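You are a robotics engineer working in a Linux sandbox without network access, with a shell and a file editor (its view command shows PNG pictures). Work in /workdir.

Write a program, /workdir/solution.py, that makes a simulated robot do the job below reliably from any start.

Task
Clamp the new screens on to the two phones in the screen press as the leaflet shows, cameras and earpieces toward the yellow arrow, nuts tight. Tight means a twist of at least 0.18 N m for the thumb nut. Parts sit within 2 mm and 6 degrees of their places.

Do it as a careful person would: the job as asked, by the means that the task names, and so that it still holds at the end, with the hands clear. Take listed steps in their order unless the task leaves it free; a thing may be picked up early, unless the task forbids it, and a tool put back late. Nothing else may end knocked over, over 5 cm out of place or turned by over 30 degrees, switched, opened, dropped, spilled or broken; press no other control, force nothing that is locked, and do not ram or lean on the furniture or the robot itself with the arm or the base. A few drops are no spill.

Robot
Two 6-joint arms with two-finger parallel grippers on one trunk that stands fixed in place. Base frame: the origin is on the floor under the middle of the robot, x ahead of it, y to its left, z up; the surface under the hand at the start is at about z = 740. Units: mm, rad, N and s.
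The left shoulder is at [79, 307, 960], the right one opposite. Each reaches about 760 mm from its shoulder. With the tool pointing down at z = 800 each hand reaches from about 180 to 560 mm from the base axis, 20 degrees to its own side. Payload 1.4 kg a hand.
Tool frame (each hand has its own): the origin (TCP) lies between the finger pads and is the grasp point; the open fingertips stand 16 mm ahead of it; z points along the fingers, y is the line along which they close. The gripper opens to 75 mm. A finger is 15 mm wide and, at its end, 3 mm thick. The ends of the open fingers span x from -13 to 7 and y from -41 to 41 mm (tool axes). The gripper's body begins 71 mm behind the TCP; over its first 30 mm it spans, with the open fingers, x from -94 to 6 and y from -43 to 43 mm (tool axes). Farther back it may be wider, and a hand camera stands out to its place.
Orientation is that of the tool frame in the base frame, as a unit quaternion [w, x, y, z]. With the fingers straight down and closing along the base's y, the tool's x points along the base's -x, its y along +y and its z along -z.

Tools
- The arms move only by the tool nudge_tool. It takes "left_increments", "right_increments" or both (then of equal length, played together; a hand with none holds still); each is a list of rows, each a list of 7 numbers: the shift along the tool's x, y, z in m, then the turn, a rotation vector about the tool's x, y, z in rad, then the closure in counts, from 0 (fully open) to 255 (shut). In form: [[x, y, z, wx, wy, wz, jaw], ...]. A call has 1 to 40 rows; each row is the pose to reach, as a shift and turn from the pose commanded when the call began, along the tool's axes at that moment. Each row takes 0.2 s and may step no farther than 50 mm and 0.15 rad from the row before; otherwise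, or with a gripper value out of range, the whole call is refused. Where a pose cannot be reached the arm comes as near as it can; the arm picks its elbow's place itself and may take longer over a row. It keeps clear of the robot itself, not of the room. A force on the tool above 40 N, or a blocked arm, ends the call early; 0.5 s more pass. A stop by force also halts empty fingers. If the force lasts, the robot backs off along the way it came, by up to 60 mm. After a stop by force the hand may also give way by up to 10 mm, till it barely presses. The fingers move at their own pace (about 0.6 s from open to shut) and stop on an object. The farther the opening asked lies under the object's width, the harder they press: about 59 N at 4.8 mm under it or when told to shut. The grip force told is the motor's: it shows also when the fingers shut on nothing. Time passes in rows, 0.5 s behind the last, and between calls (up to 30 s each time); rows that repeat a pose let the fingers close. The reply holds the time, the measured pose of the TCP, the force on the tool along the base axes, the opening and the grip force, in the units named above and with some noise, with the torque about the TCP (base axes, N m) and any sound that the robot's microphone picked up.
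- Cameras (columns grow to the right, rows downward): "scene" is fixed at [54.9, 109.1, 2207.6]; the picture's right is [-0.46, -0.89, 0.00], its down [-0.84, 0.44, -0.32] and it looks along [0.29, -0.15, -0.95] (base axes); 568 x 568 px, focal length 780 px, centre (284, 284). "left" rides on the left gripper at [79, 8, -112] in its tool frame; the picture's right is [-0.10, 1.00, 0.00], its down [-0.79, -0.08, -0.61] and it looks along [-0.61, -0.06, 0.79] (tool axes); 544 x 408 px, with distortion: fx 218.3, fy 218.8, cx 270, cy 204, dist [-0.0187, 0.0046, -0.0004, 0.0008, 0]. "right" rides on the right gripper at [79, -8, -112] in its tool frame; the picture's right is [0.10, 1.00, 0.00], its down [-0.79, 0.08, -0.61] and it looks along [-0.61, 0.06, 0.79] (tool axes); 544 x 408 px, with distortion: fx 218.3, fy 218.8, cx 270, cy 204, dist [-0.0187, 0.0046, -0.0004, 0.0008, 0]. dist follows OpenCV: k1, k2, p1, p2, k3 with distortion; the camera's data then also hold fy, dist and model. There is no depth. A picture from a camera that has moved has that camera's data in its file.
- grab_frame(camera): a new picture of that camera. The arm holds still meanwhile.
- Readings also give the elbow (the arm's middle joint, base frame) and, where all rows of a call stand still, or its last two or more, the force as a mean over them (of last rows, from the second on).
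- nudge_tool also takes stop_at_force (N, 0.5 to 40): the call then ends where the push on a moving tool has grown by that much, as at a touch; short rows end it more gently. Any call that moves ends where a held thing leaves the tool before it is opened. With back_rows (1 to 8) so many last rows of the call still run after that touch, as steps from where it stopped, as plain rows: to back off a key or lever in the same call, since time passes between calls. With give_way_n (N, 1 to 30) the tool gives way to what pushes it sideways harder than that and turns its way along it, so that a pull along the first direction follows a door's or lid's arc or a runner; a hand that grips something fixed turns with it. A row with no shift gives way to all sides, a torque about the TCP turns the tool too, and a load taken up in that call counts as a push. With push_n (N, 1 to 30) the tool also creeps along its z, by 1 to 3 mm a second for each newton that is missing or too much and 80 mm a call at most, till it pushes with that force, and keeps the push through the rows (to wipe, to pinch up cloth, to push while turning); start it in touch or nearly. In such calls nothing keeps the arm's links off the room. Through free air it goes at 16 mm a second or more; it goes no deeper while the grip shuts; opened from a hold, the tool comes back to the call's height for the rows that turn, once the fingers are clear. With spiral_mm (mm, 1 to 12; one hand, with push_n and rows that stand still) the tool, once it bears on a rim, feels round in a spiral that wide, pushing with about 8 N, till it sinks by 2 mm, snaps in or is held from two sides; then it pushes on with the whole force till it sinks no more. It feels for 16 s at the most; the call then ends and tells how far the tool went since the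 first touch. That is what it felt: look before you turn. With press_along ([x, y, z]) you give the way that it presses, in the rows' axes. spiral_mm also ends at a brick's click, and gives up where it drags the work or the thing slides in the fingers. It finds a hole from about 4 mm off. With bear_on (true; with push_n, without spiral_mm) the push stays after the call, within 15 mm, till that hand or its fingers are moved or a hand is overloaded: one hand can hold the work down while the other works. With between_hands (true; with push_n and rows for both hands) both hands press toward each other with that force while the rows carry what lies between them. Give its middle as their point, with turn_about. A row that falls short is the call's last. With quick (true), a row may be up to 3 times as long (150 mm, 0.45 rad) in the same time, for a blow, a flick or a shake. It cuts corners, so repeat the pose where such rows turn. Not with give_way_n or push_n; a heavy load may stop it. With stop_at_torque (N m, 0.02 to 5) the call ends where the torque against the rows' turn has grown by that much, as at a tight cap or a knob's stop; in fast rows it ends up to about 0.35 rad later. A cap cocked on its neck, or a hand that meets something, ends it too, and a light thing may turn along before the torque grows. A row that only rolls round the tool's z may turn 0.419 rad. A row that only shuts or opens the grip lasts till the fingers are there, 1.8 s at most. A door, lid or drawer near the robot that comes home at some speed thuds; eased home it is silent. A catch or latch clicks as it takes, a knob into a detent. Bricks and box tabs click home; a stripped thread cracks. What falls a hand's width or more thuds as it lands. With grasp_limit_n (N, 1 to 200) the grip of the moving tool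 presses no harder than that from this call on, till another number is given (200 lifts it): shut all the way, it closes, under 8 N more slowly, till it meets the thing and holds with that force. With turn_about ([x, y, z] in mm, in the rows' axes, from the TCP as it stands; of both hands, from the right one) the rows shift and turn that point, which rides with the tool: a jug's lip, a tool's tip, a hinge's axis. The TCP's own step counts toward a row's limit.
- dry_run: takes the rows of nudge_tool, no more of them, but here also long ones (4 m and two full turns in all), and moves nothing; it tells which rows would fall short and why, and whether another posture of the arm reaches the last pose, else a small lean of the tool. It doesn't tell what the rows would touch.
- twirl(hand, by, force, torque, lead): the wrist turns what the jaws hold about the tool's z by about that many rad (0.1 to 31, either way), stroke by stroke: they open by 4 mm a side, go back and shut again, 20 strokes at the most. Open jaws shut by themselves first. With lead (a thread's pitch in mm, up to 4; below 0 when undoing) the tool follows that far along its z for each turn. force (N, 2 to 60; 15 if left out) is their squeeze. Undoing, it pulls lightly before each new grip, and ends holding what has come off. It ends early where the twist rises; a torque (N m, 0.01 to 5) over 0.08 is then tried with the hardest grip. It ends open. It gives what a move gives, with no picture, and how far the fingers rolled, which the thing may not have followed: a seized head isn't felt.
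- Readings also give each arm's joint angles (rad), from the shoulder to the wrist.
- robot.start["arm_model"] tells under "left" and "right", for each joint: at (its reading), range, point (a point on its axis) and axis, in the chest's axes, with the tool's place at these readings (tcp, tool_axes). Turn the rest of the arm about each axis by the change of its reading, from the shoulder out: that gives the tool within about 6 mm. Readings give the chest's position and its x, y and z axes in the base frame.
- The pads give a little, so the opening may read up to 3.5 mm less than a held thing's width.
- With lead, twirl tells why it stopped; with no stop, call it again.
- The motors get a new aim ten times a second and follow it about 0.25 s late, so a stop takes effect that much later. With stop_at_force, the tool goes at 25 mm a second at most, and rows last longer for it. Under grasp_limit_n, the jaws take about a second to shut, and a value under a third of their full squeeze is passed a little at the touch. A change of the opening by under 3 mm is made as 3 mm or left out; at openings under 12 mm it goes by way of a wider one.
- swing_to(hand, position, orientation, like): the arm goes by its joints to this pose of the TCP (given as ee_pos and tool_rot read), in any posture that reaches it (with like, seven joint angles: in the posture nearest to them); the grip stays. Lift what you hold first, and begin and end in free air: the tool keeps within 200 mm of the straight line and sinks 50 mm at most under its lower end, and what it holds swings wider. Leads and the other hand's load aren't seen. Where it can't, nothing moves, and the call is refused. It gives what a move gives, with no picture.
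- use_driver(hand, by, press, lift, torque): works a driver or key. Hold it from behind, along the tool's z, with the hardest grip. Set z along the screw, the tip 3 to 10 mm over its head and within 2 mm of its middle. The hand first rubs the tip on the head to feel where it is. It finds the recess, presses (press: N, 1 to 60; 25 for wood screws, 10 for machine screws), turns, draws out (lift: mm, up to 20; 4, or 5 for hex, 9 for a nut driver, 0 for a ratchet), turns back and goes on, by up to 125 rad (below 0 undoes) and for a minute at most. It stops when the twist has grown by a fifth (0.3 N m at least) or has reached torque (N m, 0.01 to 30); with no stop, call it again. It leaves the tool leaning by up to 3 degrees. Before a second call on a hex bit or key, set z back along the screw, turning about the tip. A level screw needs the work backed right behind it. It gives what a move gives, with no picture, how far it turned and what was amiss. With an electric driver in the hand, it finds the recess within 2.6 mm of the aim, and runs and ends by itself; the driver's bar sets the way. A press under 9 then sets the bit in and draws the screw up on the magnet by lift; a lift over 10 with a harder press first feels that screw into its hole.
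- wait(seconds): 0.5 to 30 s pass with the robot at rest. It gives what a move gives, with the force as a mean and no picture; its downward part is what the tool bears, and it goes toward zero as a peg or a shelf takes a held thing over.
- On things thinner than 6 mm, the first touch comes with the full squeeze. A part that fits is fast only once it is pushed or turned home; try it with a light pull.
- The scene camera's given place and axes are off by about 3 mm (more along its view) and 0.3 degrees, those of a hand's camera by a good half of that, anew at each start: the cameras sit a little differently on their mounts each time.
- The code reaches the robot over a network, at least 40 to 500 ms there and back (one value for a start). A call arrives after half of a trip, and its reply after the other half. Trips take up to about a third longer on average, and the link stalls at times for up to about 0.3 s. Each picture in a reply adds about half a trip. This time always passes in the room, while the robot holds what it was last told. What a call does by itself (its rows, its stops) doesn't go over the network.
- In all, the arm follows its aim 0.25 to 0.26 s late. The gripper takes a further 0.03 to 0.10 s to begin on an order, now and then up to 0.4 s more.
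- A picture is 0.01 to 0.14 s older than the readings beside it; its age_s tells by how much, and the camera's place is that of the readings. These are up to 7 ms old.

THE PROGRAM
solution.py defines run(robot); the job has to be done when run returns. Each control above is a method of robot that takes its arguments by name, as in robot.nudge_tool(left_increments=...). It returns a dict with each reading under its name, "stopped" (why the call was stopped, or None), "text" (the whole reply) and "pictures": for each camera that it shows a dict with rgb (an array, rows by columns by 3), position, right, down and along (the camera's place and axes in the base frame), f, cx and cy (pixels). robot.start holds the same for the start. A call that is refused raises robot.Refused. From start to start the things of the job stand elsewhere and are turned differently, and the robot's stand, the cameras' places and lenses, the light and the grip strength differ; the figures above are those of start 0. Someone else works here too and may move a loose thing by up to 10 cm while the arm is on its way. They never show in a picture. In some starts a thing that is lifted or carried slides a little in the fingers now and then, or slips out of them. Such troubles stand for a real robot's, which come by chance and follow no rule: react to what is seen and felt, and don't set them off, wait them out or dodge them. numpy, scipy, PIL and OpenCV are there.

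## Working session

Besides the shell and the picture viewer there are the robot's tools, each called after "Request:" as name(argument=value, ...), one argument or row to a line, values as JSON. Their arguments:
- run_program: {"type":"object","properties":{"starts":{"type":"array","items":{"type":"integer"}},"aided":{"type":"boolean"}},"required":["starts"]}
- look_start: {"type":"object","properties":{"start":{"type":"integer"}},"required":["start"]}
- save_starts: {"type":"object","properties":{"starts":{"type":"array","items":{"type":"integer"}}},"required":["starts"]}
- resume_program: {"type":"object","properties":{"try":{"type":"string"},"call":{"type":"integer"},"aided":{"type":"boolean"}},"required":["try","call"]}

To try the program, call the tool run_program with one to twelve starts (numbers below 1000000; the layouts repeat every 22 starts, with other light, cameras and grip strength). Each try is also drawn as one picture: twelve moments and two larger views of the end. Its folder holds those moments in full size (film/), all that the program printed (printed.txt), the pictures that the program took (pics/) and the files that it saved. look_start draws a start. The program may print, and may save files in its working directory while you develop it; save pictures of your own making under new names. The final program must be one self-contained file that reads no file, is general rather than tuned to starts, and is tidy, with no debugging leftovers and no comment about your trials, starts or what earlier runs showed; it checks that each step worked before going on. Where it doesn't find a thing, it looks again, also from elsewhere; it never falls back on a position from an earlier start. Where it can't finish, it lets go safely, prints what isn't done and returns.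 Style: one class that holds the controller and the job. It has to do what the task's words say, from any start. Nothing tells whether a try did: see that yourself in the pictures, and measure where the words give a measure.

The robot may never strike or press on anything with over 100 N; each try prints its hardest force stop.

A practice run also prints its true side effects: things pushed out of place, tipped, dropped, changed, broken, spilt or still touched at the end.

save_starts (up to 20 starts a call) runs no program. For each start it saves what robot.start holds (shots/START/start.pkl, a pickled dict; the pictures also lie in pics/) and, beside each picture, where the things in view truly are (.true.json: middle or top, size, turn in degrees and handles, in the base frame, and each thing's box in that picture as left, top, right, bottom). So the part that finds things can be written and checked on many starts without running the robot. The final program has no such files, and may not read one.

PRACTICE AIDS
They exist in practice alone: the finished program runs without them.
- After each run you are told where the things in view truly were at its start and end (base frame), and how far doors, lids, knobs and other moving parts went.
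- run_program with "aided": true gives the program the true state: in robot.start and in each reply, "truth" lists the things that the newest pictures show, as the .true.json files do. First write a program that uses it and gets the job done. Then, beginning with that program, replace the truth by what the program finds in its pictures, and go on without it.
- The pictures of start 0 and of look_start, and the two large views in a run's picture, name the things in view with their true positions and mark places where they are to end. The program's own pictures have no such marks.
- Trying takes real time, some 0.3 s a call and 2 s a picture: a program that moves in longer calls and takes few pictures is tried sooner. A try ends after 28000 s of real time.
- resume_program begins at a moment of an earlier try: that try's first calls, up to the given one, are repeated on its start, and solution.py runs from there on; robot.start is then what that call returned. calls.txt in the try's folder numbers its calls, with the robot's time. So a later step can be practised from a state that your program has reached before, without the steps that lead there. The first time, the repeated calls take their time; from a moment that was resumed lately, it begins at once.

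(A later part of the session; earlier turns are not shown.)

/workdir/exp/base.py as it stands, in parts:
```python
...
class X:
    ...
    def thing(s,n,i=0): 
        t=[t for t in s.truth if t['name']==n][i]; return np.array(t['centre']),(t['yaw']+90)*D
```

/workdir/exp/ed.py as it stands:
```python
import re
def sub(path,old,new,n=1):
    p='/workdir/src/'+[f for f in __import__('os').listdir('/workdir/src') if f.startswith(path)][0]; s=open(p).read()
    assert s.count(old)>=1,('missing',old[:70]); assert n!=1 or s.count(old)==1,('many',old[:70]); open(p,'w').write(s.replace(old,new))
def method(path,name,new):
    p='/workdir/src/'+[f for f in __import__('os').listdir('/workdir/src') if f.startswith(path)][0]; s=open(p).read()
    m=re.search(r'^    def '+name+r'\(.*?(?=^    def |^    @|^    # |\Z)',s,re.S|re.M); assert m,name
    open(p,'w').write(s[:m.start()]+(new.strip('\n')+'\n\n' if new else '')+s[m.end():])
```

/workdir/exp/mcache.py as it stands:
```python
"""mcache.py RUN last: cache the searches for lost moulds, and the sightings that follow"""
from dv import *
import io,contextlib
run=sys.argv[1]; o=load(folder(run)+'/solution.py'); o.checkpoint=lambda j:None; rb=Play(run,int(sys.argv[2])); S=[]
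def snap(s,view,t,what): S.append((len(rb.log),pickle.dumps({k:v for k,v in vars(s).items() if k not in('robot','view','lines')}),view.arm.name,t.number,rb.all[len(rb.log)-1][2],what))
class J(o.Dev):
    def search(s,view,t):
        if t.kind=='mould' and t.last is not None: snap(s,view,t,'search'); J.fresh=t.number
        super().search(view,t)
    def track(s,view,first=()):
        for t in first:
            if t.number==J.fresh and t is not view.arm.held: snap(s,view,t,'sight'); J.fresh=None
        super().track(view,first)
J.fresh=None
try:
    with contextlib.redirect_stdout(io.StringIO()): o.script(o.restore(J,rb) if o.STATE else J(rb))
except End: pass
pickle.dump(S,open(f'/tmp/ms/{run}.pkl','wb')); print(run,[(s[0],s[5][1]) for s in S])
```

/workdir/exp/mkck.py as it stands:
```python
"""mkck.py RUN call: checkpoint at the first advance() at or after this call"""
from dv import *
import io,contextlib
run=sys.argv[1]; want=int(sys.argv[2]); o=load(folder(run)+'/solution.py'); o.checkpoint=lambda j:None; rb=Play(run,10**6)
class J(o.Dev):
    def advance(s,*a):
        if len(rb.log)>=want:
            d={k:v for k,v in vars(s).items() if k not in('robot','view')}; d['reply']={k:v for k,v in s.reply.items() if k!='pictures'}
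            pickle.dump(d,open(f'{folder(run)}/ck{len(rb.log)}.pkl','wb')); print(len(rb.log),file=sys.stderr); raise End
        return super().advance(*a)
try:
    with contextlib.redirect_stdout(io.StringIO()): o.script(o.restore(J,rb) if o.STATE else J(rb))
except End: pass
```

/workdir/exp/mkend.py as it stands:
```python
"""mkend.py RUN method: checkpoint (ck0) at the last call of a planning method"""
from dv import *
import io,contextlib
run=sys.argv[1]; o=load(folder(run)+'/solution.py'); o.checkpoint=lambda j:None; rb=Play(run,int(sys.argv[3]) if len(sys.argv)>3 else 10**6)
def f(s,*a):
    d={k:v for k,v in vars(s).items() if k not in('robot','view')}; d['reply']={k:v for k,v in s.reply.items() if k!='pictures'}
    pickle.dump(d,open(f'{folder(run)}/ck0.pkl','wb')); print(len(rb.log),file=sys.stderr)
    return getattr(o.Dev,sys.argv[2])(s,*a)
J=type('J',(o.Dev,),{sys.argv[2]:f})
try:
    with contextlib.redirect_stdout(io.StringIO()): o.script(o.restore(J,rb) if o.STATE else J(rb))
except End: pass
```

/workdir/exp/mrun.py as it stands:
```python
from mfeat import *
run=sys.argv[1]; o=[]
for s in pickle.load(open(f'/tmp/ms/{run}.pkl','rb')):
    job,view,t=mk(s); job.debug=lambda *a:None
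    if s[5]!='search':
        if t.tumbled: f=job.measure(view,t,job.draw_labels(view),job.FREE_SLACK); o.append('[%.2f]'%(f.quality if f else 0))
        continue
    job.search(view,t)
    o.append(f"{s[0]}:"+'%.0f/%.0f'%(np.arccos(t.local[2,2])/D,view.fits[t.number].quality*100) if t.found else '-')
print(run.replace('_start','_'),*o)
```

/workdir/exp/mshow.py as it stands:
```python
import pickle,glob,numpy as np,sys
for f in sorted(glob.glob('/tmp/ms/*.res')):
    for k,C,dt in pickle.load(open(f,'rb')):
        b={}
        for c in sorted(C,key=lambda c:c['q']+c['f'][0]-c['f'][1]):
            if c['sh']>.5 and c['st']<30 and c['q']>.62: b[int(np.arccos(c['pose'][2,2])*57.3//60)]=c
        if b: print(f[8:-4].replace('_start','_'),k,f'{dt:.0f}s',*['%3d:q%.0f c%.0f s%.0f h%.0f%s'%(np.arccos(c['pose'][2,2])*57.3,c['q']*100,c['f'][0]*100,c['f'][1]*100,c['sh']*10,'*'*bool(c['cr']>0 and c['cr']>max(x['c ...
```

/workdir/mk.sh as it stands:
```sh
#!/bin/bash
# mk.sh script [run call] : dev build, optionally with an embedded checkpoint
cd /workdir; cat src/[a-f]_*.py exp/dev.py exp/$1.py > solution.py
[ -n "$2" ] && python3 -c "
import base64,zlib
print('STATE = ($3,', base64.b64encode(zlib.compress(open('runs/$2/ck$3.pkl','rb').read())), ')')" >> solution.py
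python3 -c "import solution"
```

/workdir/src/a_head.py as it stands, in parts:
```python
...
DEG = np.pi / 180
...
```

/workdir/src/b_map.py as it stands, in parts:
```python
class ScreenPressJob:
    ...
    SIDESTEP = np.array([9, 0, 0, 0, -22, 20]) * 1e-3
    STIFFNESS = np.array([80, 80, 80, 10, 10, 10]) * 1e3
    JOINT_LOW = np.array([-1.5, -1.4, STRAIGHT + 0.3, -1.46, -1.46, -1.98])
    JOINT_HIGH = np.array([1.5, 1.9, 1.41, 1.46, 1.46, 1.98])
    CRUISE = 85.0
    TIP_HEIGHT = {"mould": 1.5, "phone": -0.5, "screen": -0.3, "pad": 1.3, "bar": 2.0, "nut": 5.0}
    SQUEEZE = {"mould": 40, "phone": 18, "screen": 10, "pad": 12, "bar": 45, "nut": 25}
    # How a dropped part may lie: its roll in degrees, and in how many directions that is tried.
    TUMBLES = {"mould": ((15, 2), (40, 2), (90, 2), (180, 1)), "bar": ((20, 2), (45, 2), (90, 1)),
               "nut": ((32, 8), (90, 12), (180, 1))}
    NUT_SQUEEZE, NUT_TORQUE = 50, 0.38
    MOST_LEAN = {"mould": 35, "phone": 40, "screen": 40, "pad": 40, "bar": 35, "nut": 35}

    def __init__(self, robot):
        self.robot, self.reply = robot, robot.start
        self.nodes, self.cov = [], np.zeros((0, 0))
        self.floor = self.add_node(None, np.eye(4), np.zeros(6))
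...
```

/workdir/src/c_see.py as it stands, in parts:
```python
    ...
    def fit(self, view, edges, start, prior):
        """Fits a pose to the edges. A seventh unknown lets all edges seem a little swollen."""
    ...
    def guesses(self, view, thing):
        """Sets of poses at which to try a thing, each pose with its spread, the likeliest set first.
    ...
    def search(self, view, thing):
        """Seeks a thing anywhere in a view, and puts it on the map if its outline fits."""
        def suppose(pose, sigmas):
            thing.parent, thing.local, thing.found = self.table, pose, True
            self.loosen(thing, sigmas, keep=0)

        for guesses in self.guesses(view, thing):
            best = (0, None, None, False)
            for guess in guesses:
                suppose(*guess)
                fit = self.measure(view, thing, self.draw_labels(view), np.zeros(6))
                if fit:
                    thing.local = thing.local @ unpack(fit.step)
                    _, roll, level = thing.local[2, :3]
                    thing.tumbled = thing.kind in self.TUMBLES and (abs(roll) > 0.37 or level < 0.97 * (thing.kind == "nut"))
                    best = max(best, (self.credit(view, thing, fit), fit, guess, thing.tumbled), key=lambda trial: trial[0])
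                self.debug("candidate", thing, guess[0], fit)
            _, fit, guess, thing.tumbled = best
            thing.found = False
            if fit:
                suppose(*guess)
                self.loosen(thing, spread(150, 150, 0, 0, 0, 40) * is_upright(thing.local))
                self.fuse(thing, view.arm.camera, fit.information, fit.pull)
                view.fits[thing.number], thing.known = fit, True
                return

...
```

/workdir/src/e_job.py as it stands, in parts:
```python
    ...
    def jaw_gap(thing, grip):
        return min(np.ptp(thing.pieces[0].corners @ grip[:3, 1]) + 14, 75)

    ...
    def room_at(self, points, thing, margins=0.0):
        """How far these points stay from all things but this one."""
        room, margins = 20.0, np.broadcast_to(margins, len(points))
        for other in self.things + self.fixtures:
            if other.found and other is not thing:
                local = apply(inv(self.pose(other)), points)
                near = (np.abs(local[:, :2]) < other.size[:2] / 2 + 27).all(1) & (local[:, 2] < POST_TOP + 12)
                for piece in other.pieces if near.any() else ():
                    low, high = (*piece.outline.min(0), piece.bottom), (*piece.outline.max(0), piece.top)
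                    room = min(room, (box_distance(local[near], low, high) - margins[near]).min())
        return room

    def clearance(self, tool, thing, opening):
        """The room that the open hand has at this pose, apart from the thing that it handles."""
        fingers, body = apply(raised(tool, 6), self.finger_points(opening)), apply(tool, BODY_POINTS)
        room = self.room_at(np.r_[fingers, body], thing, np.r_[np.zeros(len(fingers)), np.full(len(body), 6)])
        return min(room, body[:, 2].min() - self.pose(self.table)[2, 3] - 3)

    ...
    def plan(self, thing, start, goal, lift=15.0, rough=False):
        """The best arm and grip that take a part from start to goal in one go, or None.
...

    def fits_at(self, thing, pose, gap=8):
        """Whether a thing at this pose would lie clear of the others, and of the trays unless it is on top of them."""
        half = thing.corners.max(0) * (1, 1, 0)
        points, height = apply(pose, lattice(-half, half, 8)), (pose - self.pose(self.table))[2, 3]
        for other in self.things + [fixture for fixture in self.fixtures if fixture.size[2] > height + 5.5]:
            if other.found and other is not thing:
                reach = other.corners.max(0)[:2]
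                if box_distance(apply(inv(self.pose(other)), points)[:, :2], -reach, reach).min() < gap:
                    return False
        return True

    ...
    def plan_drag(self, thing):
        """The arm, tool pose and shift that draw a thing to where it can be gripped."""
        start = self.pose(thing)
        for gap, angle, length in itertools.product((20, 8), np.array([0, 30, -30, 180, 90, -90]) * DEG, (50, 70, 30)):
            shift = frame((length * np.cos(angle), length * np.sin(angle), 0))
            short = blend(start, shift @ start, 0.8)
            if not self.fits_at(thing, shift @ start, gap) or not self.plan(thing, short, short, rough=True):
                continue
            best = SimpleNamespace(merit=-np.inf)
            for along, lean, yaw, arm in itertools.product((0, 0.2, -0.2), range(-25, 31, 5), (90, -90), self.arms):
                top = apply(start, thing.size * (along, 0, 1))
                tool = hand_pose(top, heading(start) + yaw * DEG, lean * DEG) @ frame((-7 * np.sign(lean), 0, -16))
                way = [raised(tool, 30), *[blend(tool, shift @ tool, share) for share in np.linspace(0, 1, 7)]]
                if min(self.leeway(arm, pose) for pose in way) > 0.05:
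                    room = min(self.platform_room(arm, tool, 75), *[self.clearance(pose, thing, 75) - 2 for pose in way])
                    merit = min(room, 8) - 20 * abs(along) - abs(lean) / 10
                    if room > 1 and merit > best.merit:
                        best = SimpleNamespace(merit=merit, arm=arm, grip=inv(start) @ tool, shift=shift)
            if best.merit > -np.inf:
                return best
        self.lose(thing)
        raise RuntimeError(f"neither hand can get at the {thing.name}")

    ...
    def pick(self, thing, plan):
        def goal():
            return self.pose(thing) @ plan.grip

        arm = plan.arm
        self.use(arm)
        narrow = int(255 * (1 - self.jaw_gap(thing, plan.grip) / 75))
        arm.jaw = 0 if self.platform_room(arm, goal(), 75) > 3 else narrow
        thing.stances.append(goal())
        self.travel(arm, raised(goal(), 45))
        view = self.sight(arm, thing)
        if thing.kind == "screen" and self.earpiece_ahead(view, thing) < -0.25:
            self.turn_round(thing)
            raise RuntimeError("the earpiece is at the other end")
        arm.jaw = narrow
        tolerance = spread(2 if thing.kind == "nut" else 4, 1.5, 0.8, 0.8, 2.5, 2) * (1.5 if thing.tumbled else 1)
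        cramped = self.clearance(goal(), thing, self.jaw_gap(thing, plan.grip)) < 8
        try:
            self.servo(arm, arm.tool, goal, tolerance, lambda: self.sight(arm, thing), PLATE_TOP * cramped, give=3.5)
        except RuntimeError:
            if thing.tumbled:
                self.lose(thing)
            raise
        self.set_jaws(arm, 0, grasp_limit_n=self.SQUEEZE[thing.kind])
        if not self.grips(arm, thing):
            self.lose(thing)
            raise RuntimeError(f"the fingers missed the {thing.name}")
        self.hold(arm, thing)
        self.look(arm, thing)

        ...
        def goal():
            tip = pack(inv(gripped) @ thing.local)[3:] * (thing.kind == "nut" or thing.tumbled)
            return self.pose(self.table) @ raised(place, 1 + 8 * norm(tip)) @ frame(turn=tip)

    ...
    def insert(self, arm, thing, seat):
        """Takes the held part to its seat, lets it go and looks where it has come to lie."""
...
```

Request:
run_program(
  starts=[1,2,3,6,8,10,12,15,18,19],
  aided=true,
)

```text
start 1: the program ran to its end; ended at 547 s after 200 calls; force stops 0; side effects: none; picture: runs/045_start1/film.png
truly, at the start (base frame, mm): screen press middle [402.0, -222.0, 773.0], turned -108.0 degrees; blue phone mould middle [486.0, -87.0, 753.0], turned -103.0 degrees; screenless blue phone middle [365.0, 64.0, 756.0], turned -109.0 degrees; black phone screen middle [509.0, 14.0, 754.0], turned -109.0 degrees; pressure pad middle [320.0, -35.0, 746.0], turned 78.0 degrees; pressure bar middle [199.0, -189.0, 747.0], turned -14.0 degrees; red phone mould middle [381.0, -387.0, 753.0], turned -105.0 degrees; screenless red phone middle [183.0, -513.0, 756.0], turned -93.0 degrees; white phone screen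 middle [335.0, -520.0, 754.0], turned -93.0 degrees; pressure pad middle [212.0, -352.0, 746.0], turned 71.0 degrees; pressure bar middle [263.0, -197.0, 747.0], turned -15.0 degrees; thumb nut middle [563.0, -258.0, 750.0], turned -25.0 degrees; thumb nut middle [601.0, -141.0, 750.0], turned 163.0 degrees; thumb nut middle [615.0, -438.0, 750.0], turned 153.0 degrees; thumb nut middle [521.0, -473.0, 750.0], turned -90.0 degrees; brown parts mat middle [437.0, 39.0, 748.0], turned -109.0 degrees
truly, at the end (base frame, mm): screen press middle [402.0, -222.0, 773.0], turned -108.0 degrees; blue phone mould middle [416.0, -179.0, 767.0], turned -108.0 degrees; screenless blue phone middle [365.0, 64.0, 756.0], turned -109.0 degrees; black phone screen middle [509.0, 14.0, 754.0], turned -109.0 degrees; pressure pad middle [320.0, -35.0, 746.0], turned 78.0 degrees; pressure bar middle [199.0, -189.0, 747.0], turned -14.0 degrees; red phone mould middle [386.0, -286.0, 790.0], turned -108.0 degrees; screenless red phone middle [183.0, -513.0, 756.0], turned -93.0 degrees; white phone screen middle [335.0, -520.0, 754.0], turned -93.0 degrees; pressure pad middle [212.0, -352.0, 746.0], turned 71.0 degrees; pressure bar middle [263.0, -197.0, 747.0], turned -15.0 degrees; thumb nut middle [563.0, -258.0, 750.0], turned -25.0 degrees; thumb nut middle [601.0, -141.0, 750.0], turned 163.0 degrees; thumb nut middle [615.0, -438.0, 750.0], turned 153.0 degrees; thumb nut middle [521.0, -473.0, 750.0], turned -90.0 degrees; beige parts mat middle [259.0, -516.0, 748.0], turned -93.0 degrees
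truly, parts that move: return box inner wall turns from 90 (shut) to 0 (open) degrees: 0 at the start, 0 to 0 on the way, 0 at the end; return box right front ear turns from 90 (shut) to 0 (open) degrees: 0 at the start, 0 to 0 on the way, 0 at the end; return box wall top turns from 90 (shut) to 0 (open) degrees: -0 at the start, -0 to -0 on the way, -0 at the end; return box right side turns from 90 (shut) to 0 (open) degrees: 0 at the start, 0 to 0 on the way, 0 at the end
Giving up: there is no sign of the red mould.
calls 200 real 464 cpu 103

start 2: the program ran to its end; ended at 969 s after 439 calls; force stops 0; side effects: none; picture: runs/045_start2/film.png
truly, at the start (base frame, mm): screen press middle [411.0, -141.0, 766.0], turned -94.0 degrees; blue phone mould middle [449.0, 20.0, 745.0], turned -94.0 degrees; screenless blue phone middle [284.0, 141.0, 749.0], turned -84.0 degrees; black phone screen middle [435.0, 158.0, 747.0], turned -84.0 degrees; pressure pad middle [274.0, 29.0, 738.0], turned -93.0 degrees; pressure bar middle [206.0, -111.0, 740.0], turned -7.0 degrees; red phone mould middle [436.0, -286.0, 745.0], turned -91.0 degrees; screenless red phone middle [300.0, -415.0, 749.0], turned -96.0 degrees; white phone screen middle [452.0, -431.0, 747.0], turned -96.0 degrees; pressure pad middle [263.0, -320.0, 738.0], turned -93.0 degrees; pressure bar middle [266.0, -136.0, 740.0], turned -3.0 degrees; thumb nut middle [558.0, -65.0, 743.0], turned -65.0 degrees; thumb nut middle [564.0, -147.0, 743.0], turned -59.0 degrees; thumb nut middle [645.0, 123.0, 743.0], turned 75.0 degrees; thumb nut middle [549.0, -222.0, 743.0], turned -84.0 degrees; brown parts mat middle [359.0, 149.0, 740.0], turned -84.0 degrees
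truly, at the end (base frame, mm): screen press middle [411.0, -141.0, 766.0], turned -94.0 degrees; blue phone mould middle [414.0, -96.0, 759.0], turned -94.0 degrees; screenless blue phone middle [414.0, -96.0, 760.0], turned -94.0 degrees; black phone screen middle [414.0, -96.0, 764.0], turned -94.0 degrees; pressure pad middle [414.0, -96.0, 769.0], turned -94.0 degrees; pressure bar middle [414.0, -96.0, 778.0], turned -94.0 degrees; red phone mould middle [408.0, -187.0, 759.0], turned -94.0 degrees; screenless red phone middle [408.0, -187.0, 760.0], turned -94.0 degrees; white phone screen middle [407.0, -186.0, 764.0], turned -94.0 degrees; pressure pad middle [408.0, -187.0, 769.0], turned -94.0 degrees; pressure bar middle [407.0, -187.0, 778.0], turned -95.0 degrees; thumb nut middle [494.0, -102.0, 797.0], turned -93.0 degrees; thumb nut middle [328.0, -181.0, 797.0], turned 174.0 degrees; thumb nut middle [335.0, -90.0, 797.0], turned -50.0 degrees; thumb nut middle [488.0, -193.0, 797.0], turned 164.0 degrees; green cable box middle [312.0, 324.0, 747.0], turned -95.0 degrees
truly, parts that move: return box right front ear turns from 90 (shut) to 0 (open) degrees: 0 at the start, 0 to 0 on the way, 0 at the end
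Both screens are clamped on, and all four nuts are tight.
calls 439 real 1043 cpu 67

start 3: the program ran to its end; ended at 1175 s after 476 calls; force stops 0; side effects: none; picture: runs/045_start3/film.png
truly, at the start (base frame, mm): screen press middle [451.0, -200.0, 778.0], turned -102.0 degrees; blue phone mould middle [542.0, -54.0, 757.0], turned -114.0 degrees; screenless blue phone middle [463.0, 112.0, 761.0], turned -104.0 degrees; black phone screen middle [610.0, 75.0, 759.0], turned -104.0 degrees; pressure pad middle [339.0, -16.0, 750.0], turned -80.0 degrees; pressure bar middle [256.0, -164.0, 751.0], turned -11.0 degrees; red phone mould middle [461.0, -355.0, 757.0], turned -96.0 degrees; screenless red phone middle [256.0, -435.0, 761.0], turned -103.0 degrees; white phone screen middle [404.0, -469.0, 759.0], turned -103.0 degrees; pressure pad middle [252.0, -325.0, 750.0], turned -108.0 degrees; pressure bar middle [311.0, -172.0, 751.0], turned -8.0 degrees; thumb nut middle [606.0, -212.0, 754.0], turned 142.0 degrees; thumb nut middle [596.0, -343.0, 754.0], turned -91.0 degrees; thumb nut middle [584.0, -288.0, 754.0], turned -136.0 degrees; thumb nut middle [541.0, -467.0, 754.0], turned -62.0 degrees; beige parts mat middle [330.0, -452.0, 752.0], turned -103.0 degrees
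truly, at the end (base frame, mm): screen press middle [451.0, -200.0, 778.0], turned -102.0 degrees; blue phone mould middle [460.0, -155.0, 771.0], turned -102.0 degrees; screenless blue phone middle [461.0, -155.0, 772.0], turned -102.0 degrees; black phone screen middle [461.0, -156.0, 776.0], turned -102.0 degrees; pressure pad middle [460.0, -155.0, 781.0], turned -102.0 degrees; pressure bar middle [441.0, -245.0, 789.0], turned -102.0 degrees; red phone mould middle [442.0, -245.0, 771.0], turned -102.0 degrees; screenless red phone middle [441.0, -245.0, 772.0], turned -103.0 degrees; white phone screen middle [442.0, -245.0, 776.0], turned -103.0 degrees; pressure pad middle [441.0, -245.0, 781.0], turned -102.0 degrees; pressure bar middle [460.0, -155.0, 789.0], turned 78.0 degrees; thumb nut middle [539.0, -172.0, 808.0], turned 121.0 degrees; thumb nut middle [520.0, -262.0, 808.0], turned 142.0 degrees; thumb nut middle [383.0, -138.0, 808.0], turned -162.0 degrees; thumb nut middle [363.0, -228.0, 808.0], turned 58.0 degrees; beige parts mat middle [330.0, -452.0, 752.0], turned -103.0 degrees
truly, parts that move: return box inner wall turns from 90 (shut) to 0 (open) degrees: 0 at the start, 0 to 0 on the way, 0 at the end
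Both screens are clamped on, and all four nuts are tight.
calls 476 real 1214 cpu 87

start 6: the program ran to its end; ended at 475 s after 219 calls; force stops 0; side effects: none; picture: runs/045_start6/film.png
truly, at the start (base frame, mm): screen press middle [420.0, -162.0, 765.0], turned -8.0 degrees; blue phone mould middle [502.0, -5.0, 745.0], turned -96.0 degrees; screenless blue phone middle [417.0, 127.0, 748.0], turned -90.0 degrees; black phone screen middle [569.0, 128.0, 746.0], turned -90.0 degrees; pressure pad middle [314.0, 19.0, 738.0], turned -112.0 degrees; pressure bar middle [203.0, -136.0, 739.0], turned -1.0 degrees; red phone mould middle [419.0, -314.0, 745.0], turned -99.0 degrees; screenless red phone middle [247.0, -412.0, 748.0], turned -98.0 degrees; white phone screen middle [398.0, -434.0, 746.0], turned -98.0 degrees; pressure pad middle [221.0, -281.0, 738.0], turned -98.0 degrees; pressure bar middle [291.0, -128.0, 739.0], turned -1.0 degrees; thumb nut middle [579.0, -104.0, 742.0], turned -106.0 degrees; thumb nut middle [547.0, -174.0, 742.0], turned -90.0 degrees; thumb nut middle [560.0, -322.0, 742.0], turned -163.0 degrees; thumb nut middle [439.0, -530.0, 742.0], turned 34.0 degrees; beige parts mat middle [322.0, -423.0, 740.0], turned -98.0 degrees
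truly, at the end (base frame, mm): screen press middle [420.0, -162.0, 765.0], turned -8.0 degrees; blue phone mould middle [375.0, -157.0, 759.0], turned -8.0 degrees; screenless blue phone middle [375.0, -157.0, 759.0], turned -8.0 degrees; black phone screen middle [569.0, 128.0, 746.0], turned -90.0 degrees; pressure pad middle [314.0, 19.0, 738.0], turned -112.0 degrees; pressure bar middle [203.0, -136.0, 739.0], turned -1.0 degrees; red phone mould middle [465.0, -169.0, 759.0], turned -8.0 degrees; screenless red phone middle [465.0, -169.0, 759.0], turned -8.0 degrees; white phone screen middle [529.0, -249.0, 736.0], turned -8.0 degrees; pressure pad middle [221.0, -281.0, 738.0], turned -98.0 degrees; pressure bar middle [291.0, -128.0, 739.0], turned -1.0 degrees; thumb nut middle [579.0, -104.0, 742.0], turned -106.0 degrees; thumb nut middle [549.0, -172.0, 742.0], turned -84.0 degrees; thumb nut middle [560.0, -322.0, 742.0], turned -163.0 degrees; thumb nut middle [439.0, -530.0, 742.0], turned 34.0 degrees; beige parts mat middle [322.0, -423.0, 740.0], turned -98.0 degrees
truly, parts that move: return box right front ear turns from 90 (shut) to 0 (open) degrees: 0 at the start, 0 to 0 on the way, 0 at the end; return box inner wall turns from 90 (shut) to 0 (open) degrees: 0 at the start, 0 to 0 on the way, 0 at the end
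Giving up: neither hand can get at the white screen.
calls 219 real 453 cpu 51

start 8: the program ran to its end; ended at 1582 s after 628 calls; force stops 0; side effects: none; picture: runs/045_start8/film.png
truly, at the start (base frame, mm): screen press middle [485.0, -144.0, 776.0], turned -105.0 degrees; blue phone mould middle [553.0, 13.0, 755.0], turned -104.0 degrees; screenless blue phone middle [459.0, 165.0, 759.0], turned -106.0 degrees; black phone screen middle [605.0, 122.0, 757.0], turned -106.0 degrees; pressure pad middle [382.0, 58.0, 748.0], turned -101.0 degrees; pressure bar middle [293.0, -101.0, 750.0], turned -10.0 degrees; red phone mould middle [487.0, -297.0, 755.0], turned -104.0 degrees; screenless red phone middle [304.0, -424.0, 759.0], turned -102.0 degrees; white phone screen middle [453.0, -456.0, 757.0], turned -102.0 degrees; pressure pad middle [312.0, -292.0, 748.0], turned -102.0 degrees; pressure bar middle [347.0, -101.0, 750.0], turned -14.0 degrees; thumb nut middle [681.0, -38.0, 753.0], turned 97.0 degrees; thumb nut middle [649.0, -168.0, 753.0], turned -122.0 degrees; thumb nut middle [614.0, -404.0, 753.0], turned 4.0 degrees; thumb nut middle [613.0, -244.0, 753.0], turned -168.0 degrees; green cable box middle [476.0, 331.0, 757.0], turned -107.0 degrees
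truly, at the end (base frame, mm): screen press middle [485.0, -144.0, 776.0], turned -105.0 degrees; blue phone mould middle [497.0, -100.0, 769.0], turned -105.0 degrees; screenless blue phone middle [498.0, -100.0, 770.0], turned -105.0 degrees; black phone screen middle [497.0, -100.0, 774.0], turned -105.0 degrees; pressure pad middle [497.0, -100.0, 779.0], turned -106.0 degrees; pressure bar middle [473.0, -188.0, 788.0], turned -105.0 degrees; red phone mould middle [473.0, -189.0, 769.0], turned -105.0 degrees; screenless red phone middle [472.0, -189.0, 770.0], turned -105.0 degrees; white phone screen middle [473.0, -189.0, 774.0], turned -106.0 degrees; pressure pad middle [472.0, -188.0, 779.0], turned -105.0 degrees; pressure bar middle [497.0, -100.0, 788.0], turned -105.0 degrees; thumb nut middle [421.0, -78.0, 806.0], turned 174.0 degrees; thumb nut middle [575.0, -121.0, 806.0], turned -139.0 degrees; thumb nut middle [396.0, -167.0, 806.0], turned -1.0 degrees; thumb nut middle [550.0, -210.0, 806.0], turned 164.0 degrees; beige parts mat middle [378.0, -440.0, 750.0], turned -102.0 degrees
truly, parts that move: return box right front ear turns from 90 (shut) to 0 (open) degrees: 0 at the start, 0 to 0 on the way, 0 at the end
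Both screens are clamped on, and all four nuts are tight.
calls 628 real 1637 cpu 150

start 10: the program ran to its end; ended at 1295 s after 580 calls; force stops 0; side effects: none; picture: runs/045_start10/film.png
truly, at the start (base frame, mm): screen press middle [490.0, -179.0, 764.0], turned -99.0 degrees; blue phone mould middle [549.0, -40.0, 743.0], turned -101.0 degrees; screenless blue phone middle [405.0, 99.0, 747.0], turned -102.0 degrees; black phone screen middle [554.0, 66.0, 745.0], turned -102.0 degrees; pressure pad middle [341.0, -4.0, 736.0], turned -99.0 degrees; pressure bar middle [274.0, -137.0, 738.0], turned -12.0 degrees; red phone mould middle [497.0, -348.0, 743.0], turned -100.0 degrees; screenless red phone middle [351.0, -430.0, 747.0], turned -111.0 degrees; white phone screen middle [492.0, -485.0, 745.0], turned -111.0 degrees; pressure pad middle [312.0, -306.0, 736.0], turned -94.0 degrees; pressure bar middle [338.0, -146.0, 738.0], turned -6.0 degrees; thumb nut middle [707.0, 100.0, 741.0], turned -164.0 degrees; thumb nut middle [670.0, 40.0, 741.0], turned 86.0 degrees; thumb nut middle [642.0, -164.0, 741.0], turned -99.0 degrees; thumb nut middle [628.0, -242.0, 741.0], turned -113.0 degrees; return box right front ear middle [446.0, 379.0, 734.0], turned to 0.0 degrees (shut 90.0, open 0.0)
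truly, at the end (base frame, mm): screen press middle [490.0, -179.0, 764.0], turned -99.0 degrees; blue phone mould middle [496.0, -134.0, 757.0], turned -99.0 degrees; screenless blue phone middle [496.0, -134.0, 758.0], turned -99.0 degrees; black phone screen middle [497.0, -134.0, 763.0], turned -99.0 degrees; pressure pad middle [496.0, -134.0, 768.0], turned -99.0 degrees; pressure bar middle [483.0, -225.0, 776.0], turned -99.0 degrees; red phone mould middle [482.0, -224.0, 757.0], turned -99.0 degrees; screenless red phone middle [483.0, -224.0, 758.0], turned -99.0 degrees; white phone screen middle [482.0, -224.0, 763.0], turned -99.0 degrees; pressure pad middle [482.0, -224.0, 768.0], turned -99.0 degrees; pressure bar middle [497.0, -134.0, 776.0], turned -99.0 degrees; thumb nut middle [418.0, -121.0, 795.0], turned 140.0 degrees; thumb nut middle [404.0, -212.0, 795.0], turned 72.0 degrees; thumb nut middle [576.0, -146.0, 795.0], turned -117.0 degrees; thumb nut middle [562.0, -237.0, 795.0], turned 86.0 degrees; beige parts mat middle [422.0, -457.0, 738.0], turned -111.0 degrees
truly, parts that move: return box right front ear turns from 90 (shut) to 0 (open) degrees: 0 at the start, 0 to 0 on the way, 0 at the end
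Both screens are clamped on, and all four nuts are tight.
calls 580 real 1471 cpu 192

start 12: the program ran to its end; ended at 990 s after 476 calls; force stops 0; side effects: none; picture: runs/045_start12/film.png
truly, at the start (base frame, mm): screen press middle [392.0, -173.0, 772.0], turned -103.0 degrees; blue phone mould middle [459.0, -11.0, 751.0], turned -84.0 degrees; screenless blue phone middle [310.0, 146.0, 755.0], turned -93.0 degrees; black phone screen middle [462.0, 139.0, 753.0], turned -93.0 degrees; pressure pad middle [284.0, 39.0, 744.0], turned 84.0 degrees; pressure bar middle [193.0, -131.0, 745.0], turned -6.0 degrees; red phone mould middle [462.0, -357.0, 751.0], turned 78.0 degrees; screenless red phone middle [285.0, -445.0, 755.0], turned -95.0 degrees; white phone screen middle [436.0, -459.0, 753.0], turned -95.0 degrees; pressure pad middle [238.0, -308.0, 744.0], turned -100.0 degrees; pressure bar middle [254.0, -149.0, 745.0], turned -9.0 degrees; thumb nut middle [585.0, 91.0, 748.0], turned -99.0 degrees; thumb nut middle [573.0, -149.0, 748.0], turned 171.0 degrees; thumb nut middle [529.0, -211.0, 748.0], turned 148.0 degrees; thumb nut middle [531.0, -270.0, 748.0], turned -103.0 degrees; brown parts mat middle [386.0, 143.0, 746.0], turned -93.0 degrees
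truly, at the end (base frame, mm): screen press middle [392.0, -173.0, 772.0], turned -103.0 degrees; blue phone mould middle [402.0, -128.0, 765.0], turned -103.0 degrees; screenless blue phone middle [402.0, -128.0, 766.0], turned -103.0 degrees; black phone screen middle [402.0, -128.0, 770.0], turned -103.0 degrees; pressure pad middle [401.0, -128.0, 775.0], turned 77.0 degrees; pressure bar middle [403.0, -128.0, 783.0], turned -103.0 degrees; red phone mould middle [382.0, -218.0, 765.0], turned 77.0 degrees; screenless red phone middle [381.0, -218.0, 766.0], turned -103.0 degrees; white phone screen middle [381.0, -218.0, 770.0], turned -103.0 degrees; pressure pad middle [382.0, -218.0, 775.0], turned -102.0 degrees; pressure bar middle [382.0, -218.0, 783.0], turned -103.0 degrees; thumb nut middle [324.0, -111.0, 802.0], turned -41.0 degrees; thumb nut middle [481.0, -145.0, 802.0], turned -125.0 degrees; thumb nut middle [304.0, -200.0, 802.0], turned 62.0 degrees; thumb nut middle [461.0, -235.0, 802.0], turned 158.0 degrees; return box right front ear middle [335.0, 394.0, 742.0], turned to 0.0 degrees (shut 90.0, open 0.0)
truly, parts that move: return box right front ear turns from 90 (shut) to 0 (open) degrees: 0 at the start, 0 to 0 on the way, 0 at the end; return box inner wall turns from 90 (shut) to 0 (open) degrees: 0 at the start, 0 to 0 on the way, 0 at the end
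Both screens are clamped on, and all four nuts are tight.
calls 476 real 1005 cpu 71

start 15: the program ran to its end; ended at 1106 s after 492 calls; force stops 0; side effects: none; picture: runs/045_start15/film.png
truly, at the start (base frame, mm): screen press middle [475.0, -49.0, 777.0], turned -90.0 degrees; blue phone mould middle [521.0, 110.0, 756.0], turned -93.0 degrees; screenless blue phone middle [382.0, 277.0, 760.0], turned -110.0 degrees; black phone screen middle [525.0, 224.0, 758.0], turned -110.0 degrees; pressure pad middle [330.0, 119.0, 749.0], turned -95.0 degrees; pressure bar middle [275.0, -40.0, 751.0], turned -2.0 degrees; red phone mould middle [527.0, -216.0, 756.0], turned -88.0 degrees; screenless red phone middle [320.0, -332.0, 760.0], turned -89.0 degrees; white phone screen middle [472.0, -330.0, 758.0], turned -89.0 degrees; pressure pad middle [324.0, -199.0, 749.0], turned -101.0 degrees; pressure bar middle [333.0, -35.0, 751.0], turned -1.0 degrees; thumb nut middle [655.0, 42.0, 754.0], turned -87.0 degrees; thumb nut middle [719.0, 137.0, 754.0], turned 91.0 degrees; thumb nut middle [633.0, -14.0, 754.0], turned 169.0 degrees; thumb nut middle [599.0, -313.0, 754.0], turned -168.0 degrees; beige parts mat middle [396.0, -331.0, 751.0], turned -89.0 degrees
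truly, at the end (base frame, mm): screen press middle [475.0, -49.0, 777.0], turned -90.0 degrees; blue phone mould middle [475.0, -3.0, 770.0], turned -90.0 degrees; screenless blue phone middle [475.0, -4.0, 771.0], turned -90.0 degrees; black phone screen middle [475.0, -4.0, 776.0], turned -90.0 degrees; pressure pad middle [475.0, -3.0, 780.0], turned -90.0 degrees; pressure bar middle [475.0, -95.0, 789.0], turned -90.0 degrees; red phone mould middle [475.0, -96.0, 770.0], turned -90.0 degrees; screenless red phone middle [475.0, -96.0, 771.0], turned -90.0 degrees; pressure pad middle [475.0, -96.0, 780.0], turned -90.0 degrees; pressure bar middle [475.0, -4.0, 789.0], turned -90.0 degrees; thumb nut middle [555.0, -3.0, 808.0], turned -52.0 degrees; thumb nut middle [395.0, -4.0, 808.0], turned 91.0 degrees; thumb nut middle [556.0, -95.0, 808.0], turned -165.0 degrees; thumb nut middle [396.0, -96.0, 808.0], turned -75.0 degrees; green cable box middle [379.0, 412.0, 758.0], turned -96.0 degrees; beige parts mat middle [396.0, -331.0, 751.0], turned -89.0 degrees
truly, parts that move: return box right front ear turns from 90 (shut) to 0 (open) degrees: 0 at the start, 0 to 0 on the way, 0 at the end
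Both screens are clamped on, and all four nuts are tight.
calls 492 real 1304 cpu 167

start 18: the program ran to its end; ended at 1158 s after 526 calls; force stops 0; side effects: none; picture: runs/045_start18/film.png
truly, at the start (base frame, mm): screen press middle [433.0, -213.0, 774.0], turned -100.0 degrees; blue phone mould middle [507.0, -56.0, 754.0], turned -99.0 degrees; screenless blue phone middle [449.0, 67.0, 757.0], turned -102.0 degrees; black phone screen middle [598.0, 36.0, 755.0], turned -102.0 degrees; pressure pad middle [333.0, -24.0, 747.0], turned -111.0 degrees; pressure bar middle [239.0, -182.0, 748.0], turned -14.0 degrees; red phone mould middle [417.0, -378.0, 754.0], turned -107.0 degrees; screenless red phone middle [289.0, -491.0, 757.0], turned -112.0 degrees; white phone screen middle [430.0, -549.0, 755.0], turned -112.0 degrees; pressure pad middle [229.0, -344.0, 747.0], turned -99.0 degrees; pressure bar middle [294.0, -179.0, 748.0], turned -14.0 degrees; thumb nut middle [586.0, -291.0, 751.0], turned -103.0 degrees; thumb nut middle [554.0, -383.0, 751.0], turned 158.0 degrees; thumb nut middle [590.0, -188.0, 751.0], turned 16.0 degrees; thumb nut middle [593.0, -243.0, 751.0], turned -100.0 degrees; beige parts mat middle [359.0, -520.0, 749.0], turned -112.0 degrees
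truly, at the end (base frame, mm): screen press middle [432.0, -213.0, 774.0], turned -100.0 degrees; blue phone mould middle [441.0, -167.0, 768.0], turned -100.0 degrees; screenless blue phone middle [441.0, -167.0, 768.0], turned -100.0 degrees; black phone screen middle [441.0, -167.0, 773.0], turned -100.0 degrees; pressure pad middle [441.0, -167.0, 778.0], turned -100.0 degrees; pressure bar middle [424.0, -258.0, 786.0], turned -100.0 degrees; red phone mould middle [424.0, -258.0, 768.0], turned -100.0 degrees; screenless red phone middle [425.0, -258.0, 768.0], turned -100.0 degrees; white phone screen middle [424.0, -258.0, 773.0], turned -100.0 degrees; pressure pad middle [424.0, -258.0, 778.0], turned -100.0 degrees; pressure bar middle [440.0, -168.0, 786.0], turned -100.0 degrees; thumb nut middle [503.0, -272.0, 805.0], turned 138.0 degrees; thumb nut middle [345.0, -243.0, 805.0], turned 52.0 degrees; thumb nut middle [520.0, -182.0, 805.0], turned 114.0 degrees; thumb nut middle [362.0, -153.0, 805.0], turned -117.0 degrees; beige parts mat middle [359.0, -520.0, 749.0], turned -112.0 degrees
truly, parts that move: return box inner wall turns from 90 (shut) to 0 (open) degrees: 0 at the start, 0 to 0 on the way, 0 at the end
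Both screens are clamped on, and all four nuts are tight.
calls 526 real 1238 cpu 143

start 19: the program ran to its end; ended at 1063 s after 511 calls; force stops 0; side effects: none; picture: runs/045_start19/film.png
truly, at the start (base frame, mm): screen press middle [457.0, -84.0, 773.0], turned -93.0 degrees; blue phone mould middle [520.0, 76.0, 752.0], turned -94.0 degrees; screenless blue phone middle [379.0, 243.0, 756.0], turned -109.0 degrees; black phone screen middle [522.0, 193.0, 754.0], turned -109.0 degrees; pressure pad middle [347.0, 99.0, 745.0], turned -101.0 degrees; pressure bar middle [274.0, -46.0, 747.0], turned -3.0 degrees; red phone mould middle [480.0, -240.0, 752.0], turned -101.0 degrees; screenless red phone middle [378.0, -353.0, 756.0], turned -106.0 degrees; white phone screen middle [523.0, -396.0, 754.0], turned -106.0 degrees; pressure pad middle [278.0, -216.0, 745.0], turned -91.0 degrees; pressure bar middle [323.0, -65.0, 747.0], turned -6.0 degrees; thumb nut middle [663.0, 181.0, 750.0], turned 149.0 degrees; thumb nut middle [650.0, -17.0, 750.0], turned 61.0 degrees; thumb nut middle [593.0, -133.0, 750.0], turned -75.0 degrees; thumb nut middle [613.0, -216.0, 750.0], turned 178.0 degrees; beige parts mat middle [451.0, -375.0, 747.0], turned -106.0 degrees
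truly, at the end (base frame, mm): screen press middle [457.0, -84.0, 773.0], turned -93.0 degrees; blue phone mould middle [458.0, -38.0, 766.0], turned -93.0 degrees; screenless blue phone middle [459.0, -38.0, 767.0], turned -93.0 degrees; black phone screen middle [458.0, -38.0, 772.0], turned -93.0 degrees; pressure pad middle [458.0, -38.0, 777.0], turned -93.0 degrees; pressure bar middle [458.0, -39.0, 785.0], turned -93.0 degrees; red phone mould middle [454.0, -131.0, 766.0], turned -93.0 degrees; screenless red phone middle [454.0, -131.0, 767.0], turned -93.0 degrees; white phone screen middle [454.0, -131.0, 772.0], turned -93.0 degrees; pressure pad middle [454.0, -131.0, 777.0], turned -93.0 degrees; pressure bar middle [454.0, -130.0, 785.0], turned -93.0 degrees; thumb nut middle [379.0, -35.0, 804.0], turned 159.0 degrees; thumb nut middle [539.0, -42.0, 804.0], turned -174.0 degrees; thumb nut middle [535.0, -134.0, 804.0], turned 119.0 degrees; thumb nut middle [375.0, -127.0, 804.0], turned 163.0 degrees; beige parts mat middle [451.0, -375.0, 747.0], turned -106.0 degrees
Both screens are clamped on, and all four nuts are tight.
calls 511 real 1185 cpu 133
```

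```bash
cd /workdir && cp -r src src_045; cat runs/045*/dev.txt | grep -c DROP; cat runs/045*/dev.txt | grep TROUBLE | grep -v dropped | sed 's/.*TROUBLE//; s/row [0-9]*//' | cut -c1-60 | sort | uniq -c; grep DROP runs/045_start1/dev.txt runs/045_start6/dev.txt | cut -c10-; (python3 exp/mkend.py 045_start6 plan_drag 175 &  python3 exp/mcache.py 045_start1 80; wait)
```

```text
44
     10  neither hand can get at the white screen
      1  stopped in  (left hand): the held thing left the tool; the 
      5  stopped in  (right hand): the held thing left the tool; the
      1  the bar is not where it was
      1  the blue phone slipped out
      1  the fingers missed the nut
      1  the fingers missed the white screen
      2  the left arm fell short
      3  the nut is not where it was
      1  the red mould is not where it was
      3  the right arm fell short
      2  the right hand did not settle
      1  the white screen is not where it was
start1/dev.txt:[50] DROP red mould [ -1. -48.  75.]
start6/dev.txt:[22] DROP red mould [-88. -36.  73.]
start6/dev.txt:[81] DROP red phone [-190.   12.   36.]
start6/dev.txt:[148] DROP white screen [-22. -48.  72.]
045_start1 [(53, 'e'), (55, 'e'), (57, 'e'), (59, 'e'), (61, 'e'), (63, 'e'), (65, 'e'), (67, 'e'), (69, 'e'), (71, 'e'), (73, 'e'), (75, 'e'), (77, 'e'), (79, 'e')]
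```

```bash
cd /workdir && grep -E "^\[(1[5-9][0-9]|20[0-9])\] +(PICK|TROU|DRAG)" runs/045_start6/dev.txt | cut -c1-120 | head -5; grep -E "^\[(15[0-9])\] +(see|servo)" runs/045_start6/dev.txt | cut -c1-90; python3 exp/ov.py 045_start1:53,55 045_start6:$(grep -E "^\[(15[0-9])\] +see" runs/045_start6/dev.txt | head -2 | sed 's/\].*//; s/\[//' | paste -sd,)
```

```text
[151] PICK white screen right lean -5 cost 16 [-0.9  0.  16.8] at [ 526.4 -255.5  739.5]
[186] TROUBLE the fingers missed the white screen
[190] TROUBLE neither hand can get at the white screen
[193] TROUBLE neither hand can get at the white screen
[196] TROUBLE neither hand can get at the white screen
[151]       see pre:0.68/0 redmou:0.94/0 redpho:0.88/0 blumou:0.92/0 blupho:0.97/0 
[153]       see whiscr:1.00/0 pre:0.91/1 redmou:0.86/0 redpho:0.86/1 blumou:0.90/0 blupho:
[155]       see whiscr:1.00/0 redmou:0.94/0 redpho:0.93/0 blumou:0.88/0 blupho:0.96/0 nut:
[155]    servo tool [ 0.7  0.2 -3.2 -0.4 -0.1  0.1] 4.0
[157]       see whiscr:1.00/0 redmou:0.93/0 redpho:0.97/0 blumou:0.83/0 blupho:0.87/0 nut:
[157]    servo tool [-0.2 -0.7 -3.  -0.1 -0.2  0.2] 3.8
[159]       see whiscr:1.00/0 redmou:0.91/0 redpho:0.96/0 blumou:0.86/0 blupho:0.89/0 nut:
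[159]    servo tool [ 1.2 -0.2 -3.  -0.3  0.1 -0. ] 3.8
```

View /workdir/v/a.png

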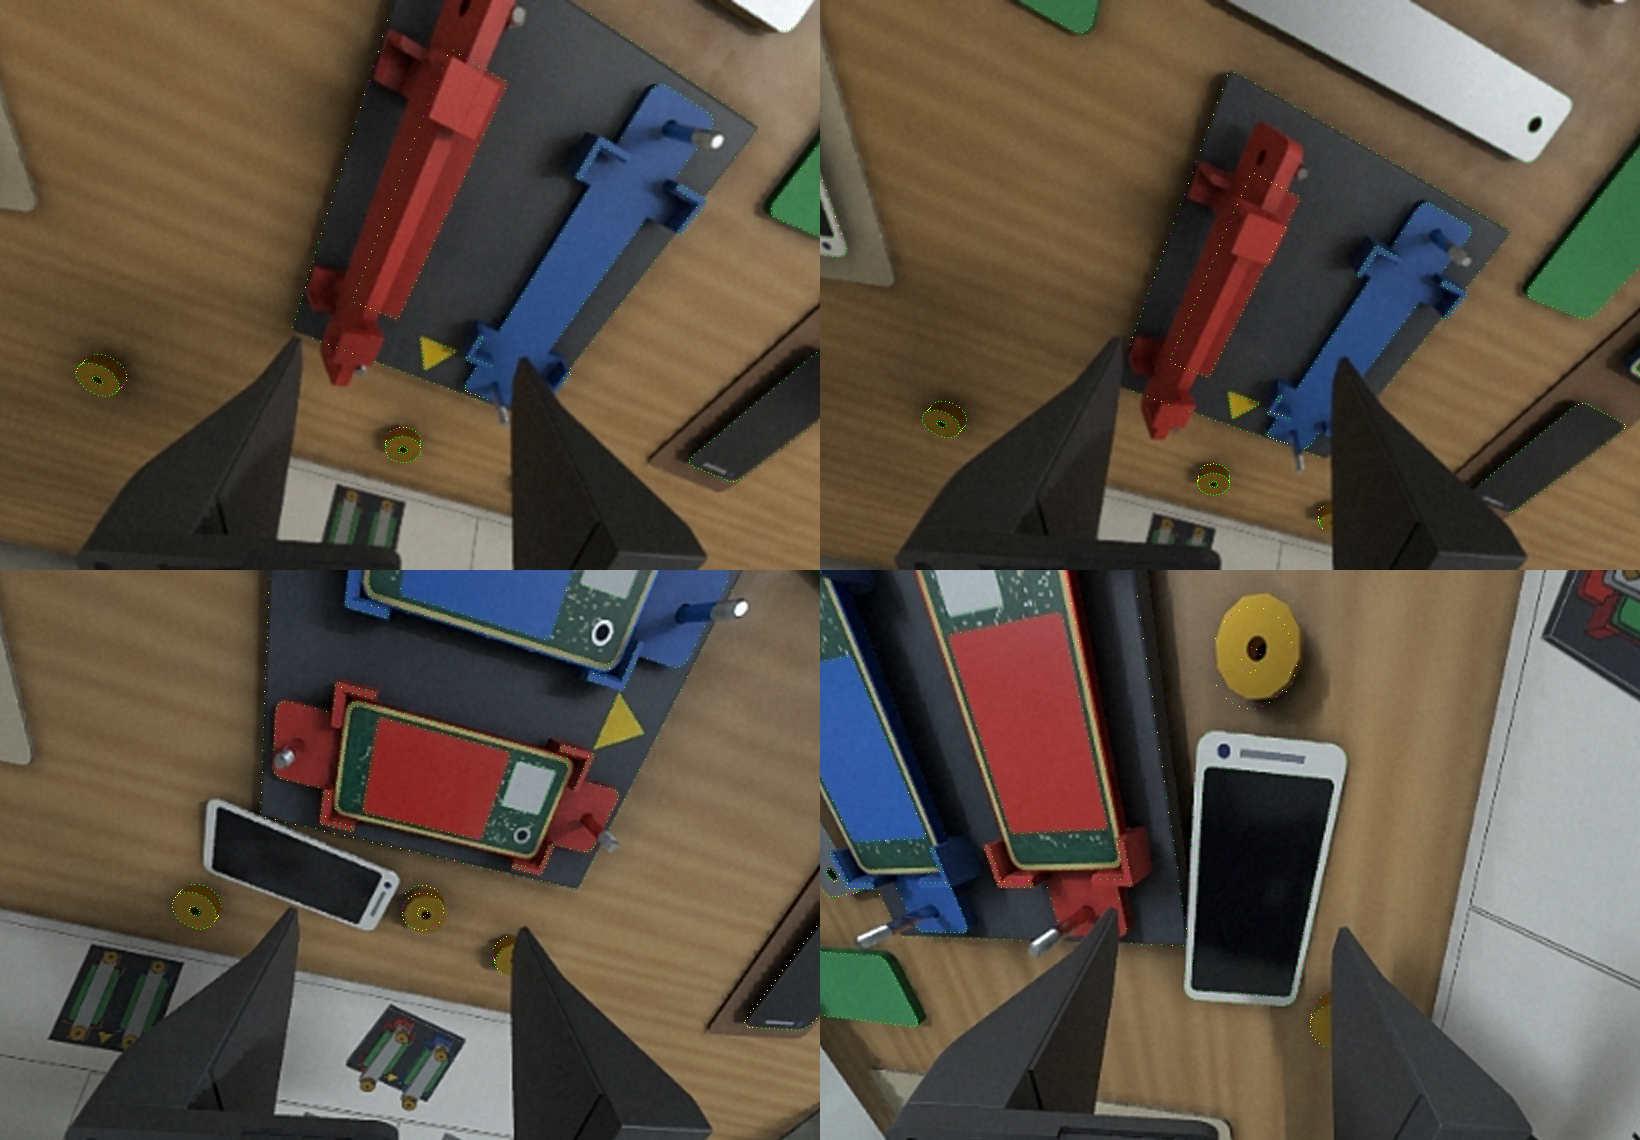

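```bash
cd /workdir && python3 - <<'E'
import sys,re; sys.path.insert(0,'exp')
from ed import *
sub('e_','def fits_at(self, thing, pose, gap=8):','def fits_at(self, thing, pose, gap=8, ignored=()):')
sub('e_','''            if other.found and other is not thing:
                reach''','''            if other.found and other not in (thing, *ignored):
                reach''')
sub('e_','''that draw a thing to where it can be gripped."""''','''that draw a thing to where it can be gripped; at worst it may shove a nut along."""''')
sub('e_','''        for gap, angle, length in itertools.product((20, 8), np.array([0, 30, -30, 180, 90, -90]) * DEG, (50, 70, 30)):
''','''        angles = np.array([0, 30, -30, 180, 90, -90, 60, -60, 135, -135]) * DEG
        for gap, angle, length in [*itertools.product((20, 8), angles, (50, 70, 30)), *itertools.product([1], angles, (25, 45))]:
''')
sub('e_','''            if not self.fits_at(thing, shift @ start, gap) or not self.plan(thing, short, short, rough=True):
''','''            if not (self.fits_at(thing, shift @ start, gap, self.nuts * (gap == 1)) and self.plan(thing, short, short)):
''')
sub('e_','''        cramped = self.clearance(goal(), thing, self.jaw_gap(thing, plan.grip)) < 8
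''','''        room = self.clearance(goal(), thing, self.jaw_gap(thing, plan.grip))
        if room < -0.5:
            raise RuntimeError(f"there is no room for the fingers beside the {thing.name}")
''')
sub('e_','PLATE_TOP * cramped','PLATE_TOP * (room < 8)')
E
./mk.sh x5; rm /tmp/ms/*.res; (python3 exp/mfeat.py 045_start1 & python3 exp/mfeat.py 043_start21; wait); python3 exp/mshow.py;  python3 exp/mkck.py 045_start6 148
```

```text
043_21 7 5s  90:q71 c84 s0 h10* 178:q65 c59 s9 h6
043_21 19 6s  89:q76 c93 s2 h9* 165:q83 c71 s8 h5
043_21 34 6s  89:q69 c92 s2 h9 178:q70 c71 s8 h7
043_21 39 5s  90:q80 c88 s2 h10*
045_1 53 7s 169:q78 c77 s8 h6 100:q69 c74 s21 h5
045_1 55 7s 173:q66 c82 s6 h9  89:q69 c93 s29 h10
045_1 57 6s 167:q63 c81 s19 h9
045_1 59 7s 179:q77 c79 s7 h5
045_1 61 8s  54:q66 c91 s3 h9 177:q68 c83 s5 h9  81:q83 c91 s41 h6
045_1 63 7s  55:q68 c84 s1 h10 175:q75 c80 s9 h9  89:q72 c93 s33 h10
045_1 65 8s  50:q77 c90 s6 h9 166:q75 c90 s9 h9 112:q75 c91 s11 h10
045_1 67 4s 160:q71 c64 s8 h7
045_1 71 5s 176:q71 c82 s10 h7  89:q65 c79 s22 h5149
```

```bash
cd /workdir && python3 - <<'E'
import sys,re; sys.path.insert(0,'exp')
from ed import *
sub('b_','((15, 2), (40, 2), (90, 2), (180, 1))','((15, 2), (40, 2), (65, 2), (90, 2), (180, 1))')
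sub('c_','''key=lambda trial: trial[0])
''','''key=lambda trial: trial[0])
                    if thing.kind == "mould" and thing.last is not None and fit.quality > 0.5 and guess[1][0] > 2:
                        guesses.append((thing.local, guess[1] / 2))
''')
sub('c_','''and puts it on the map if its outline fits."""''','''and puts it on the map if its outline fits.
        Which edges of a dropped mould show depends much on how it lies, so each fit is a guess for a finer one."""''')
E
./mk.sh x5; (ls /tmp/ms/*.pkl | xargs -n1 basename | sed 's/.pkl//' | OMP_NUM_THREADS=1 xargs -P2 -L1 python3 exp/mrun.py | sort > /tmp/mrun.txt; echo done) 2>&1
```

```text
done
```

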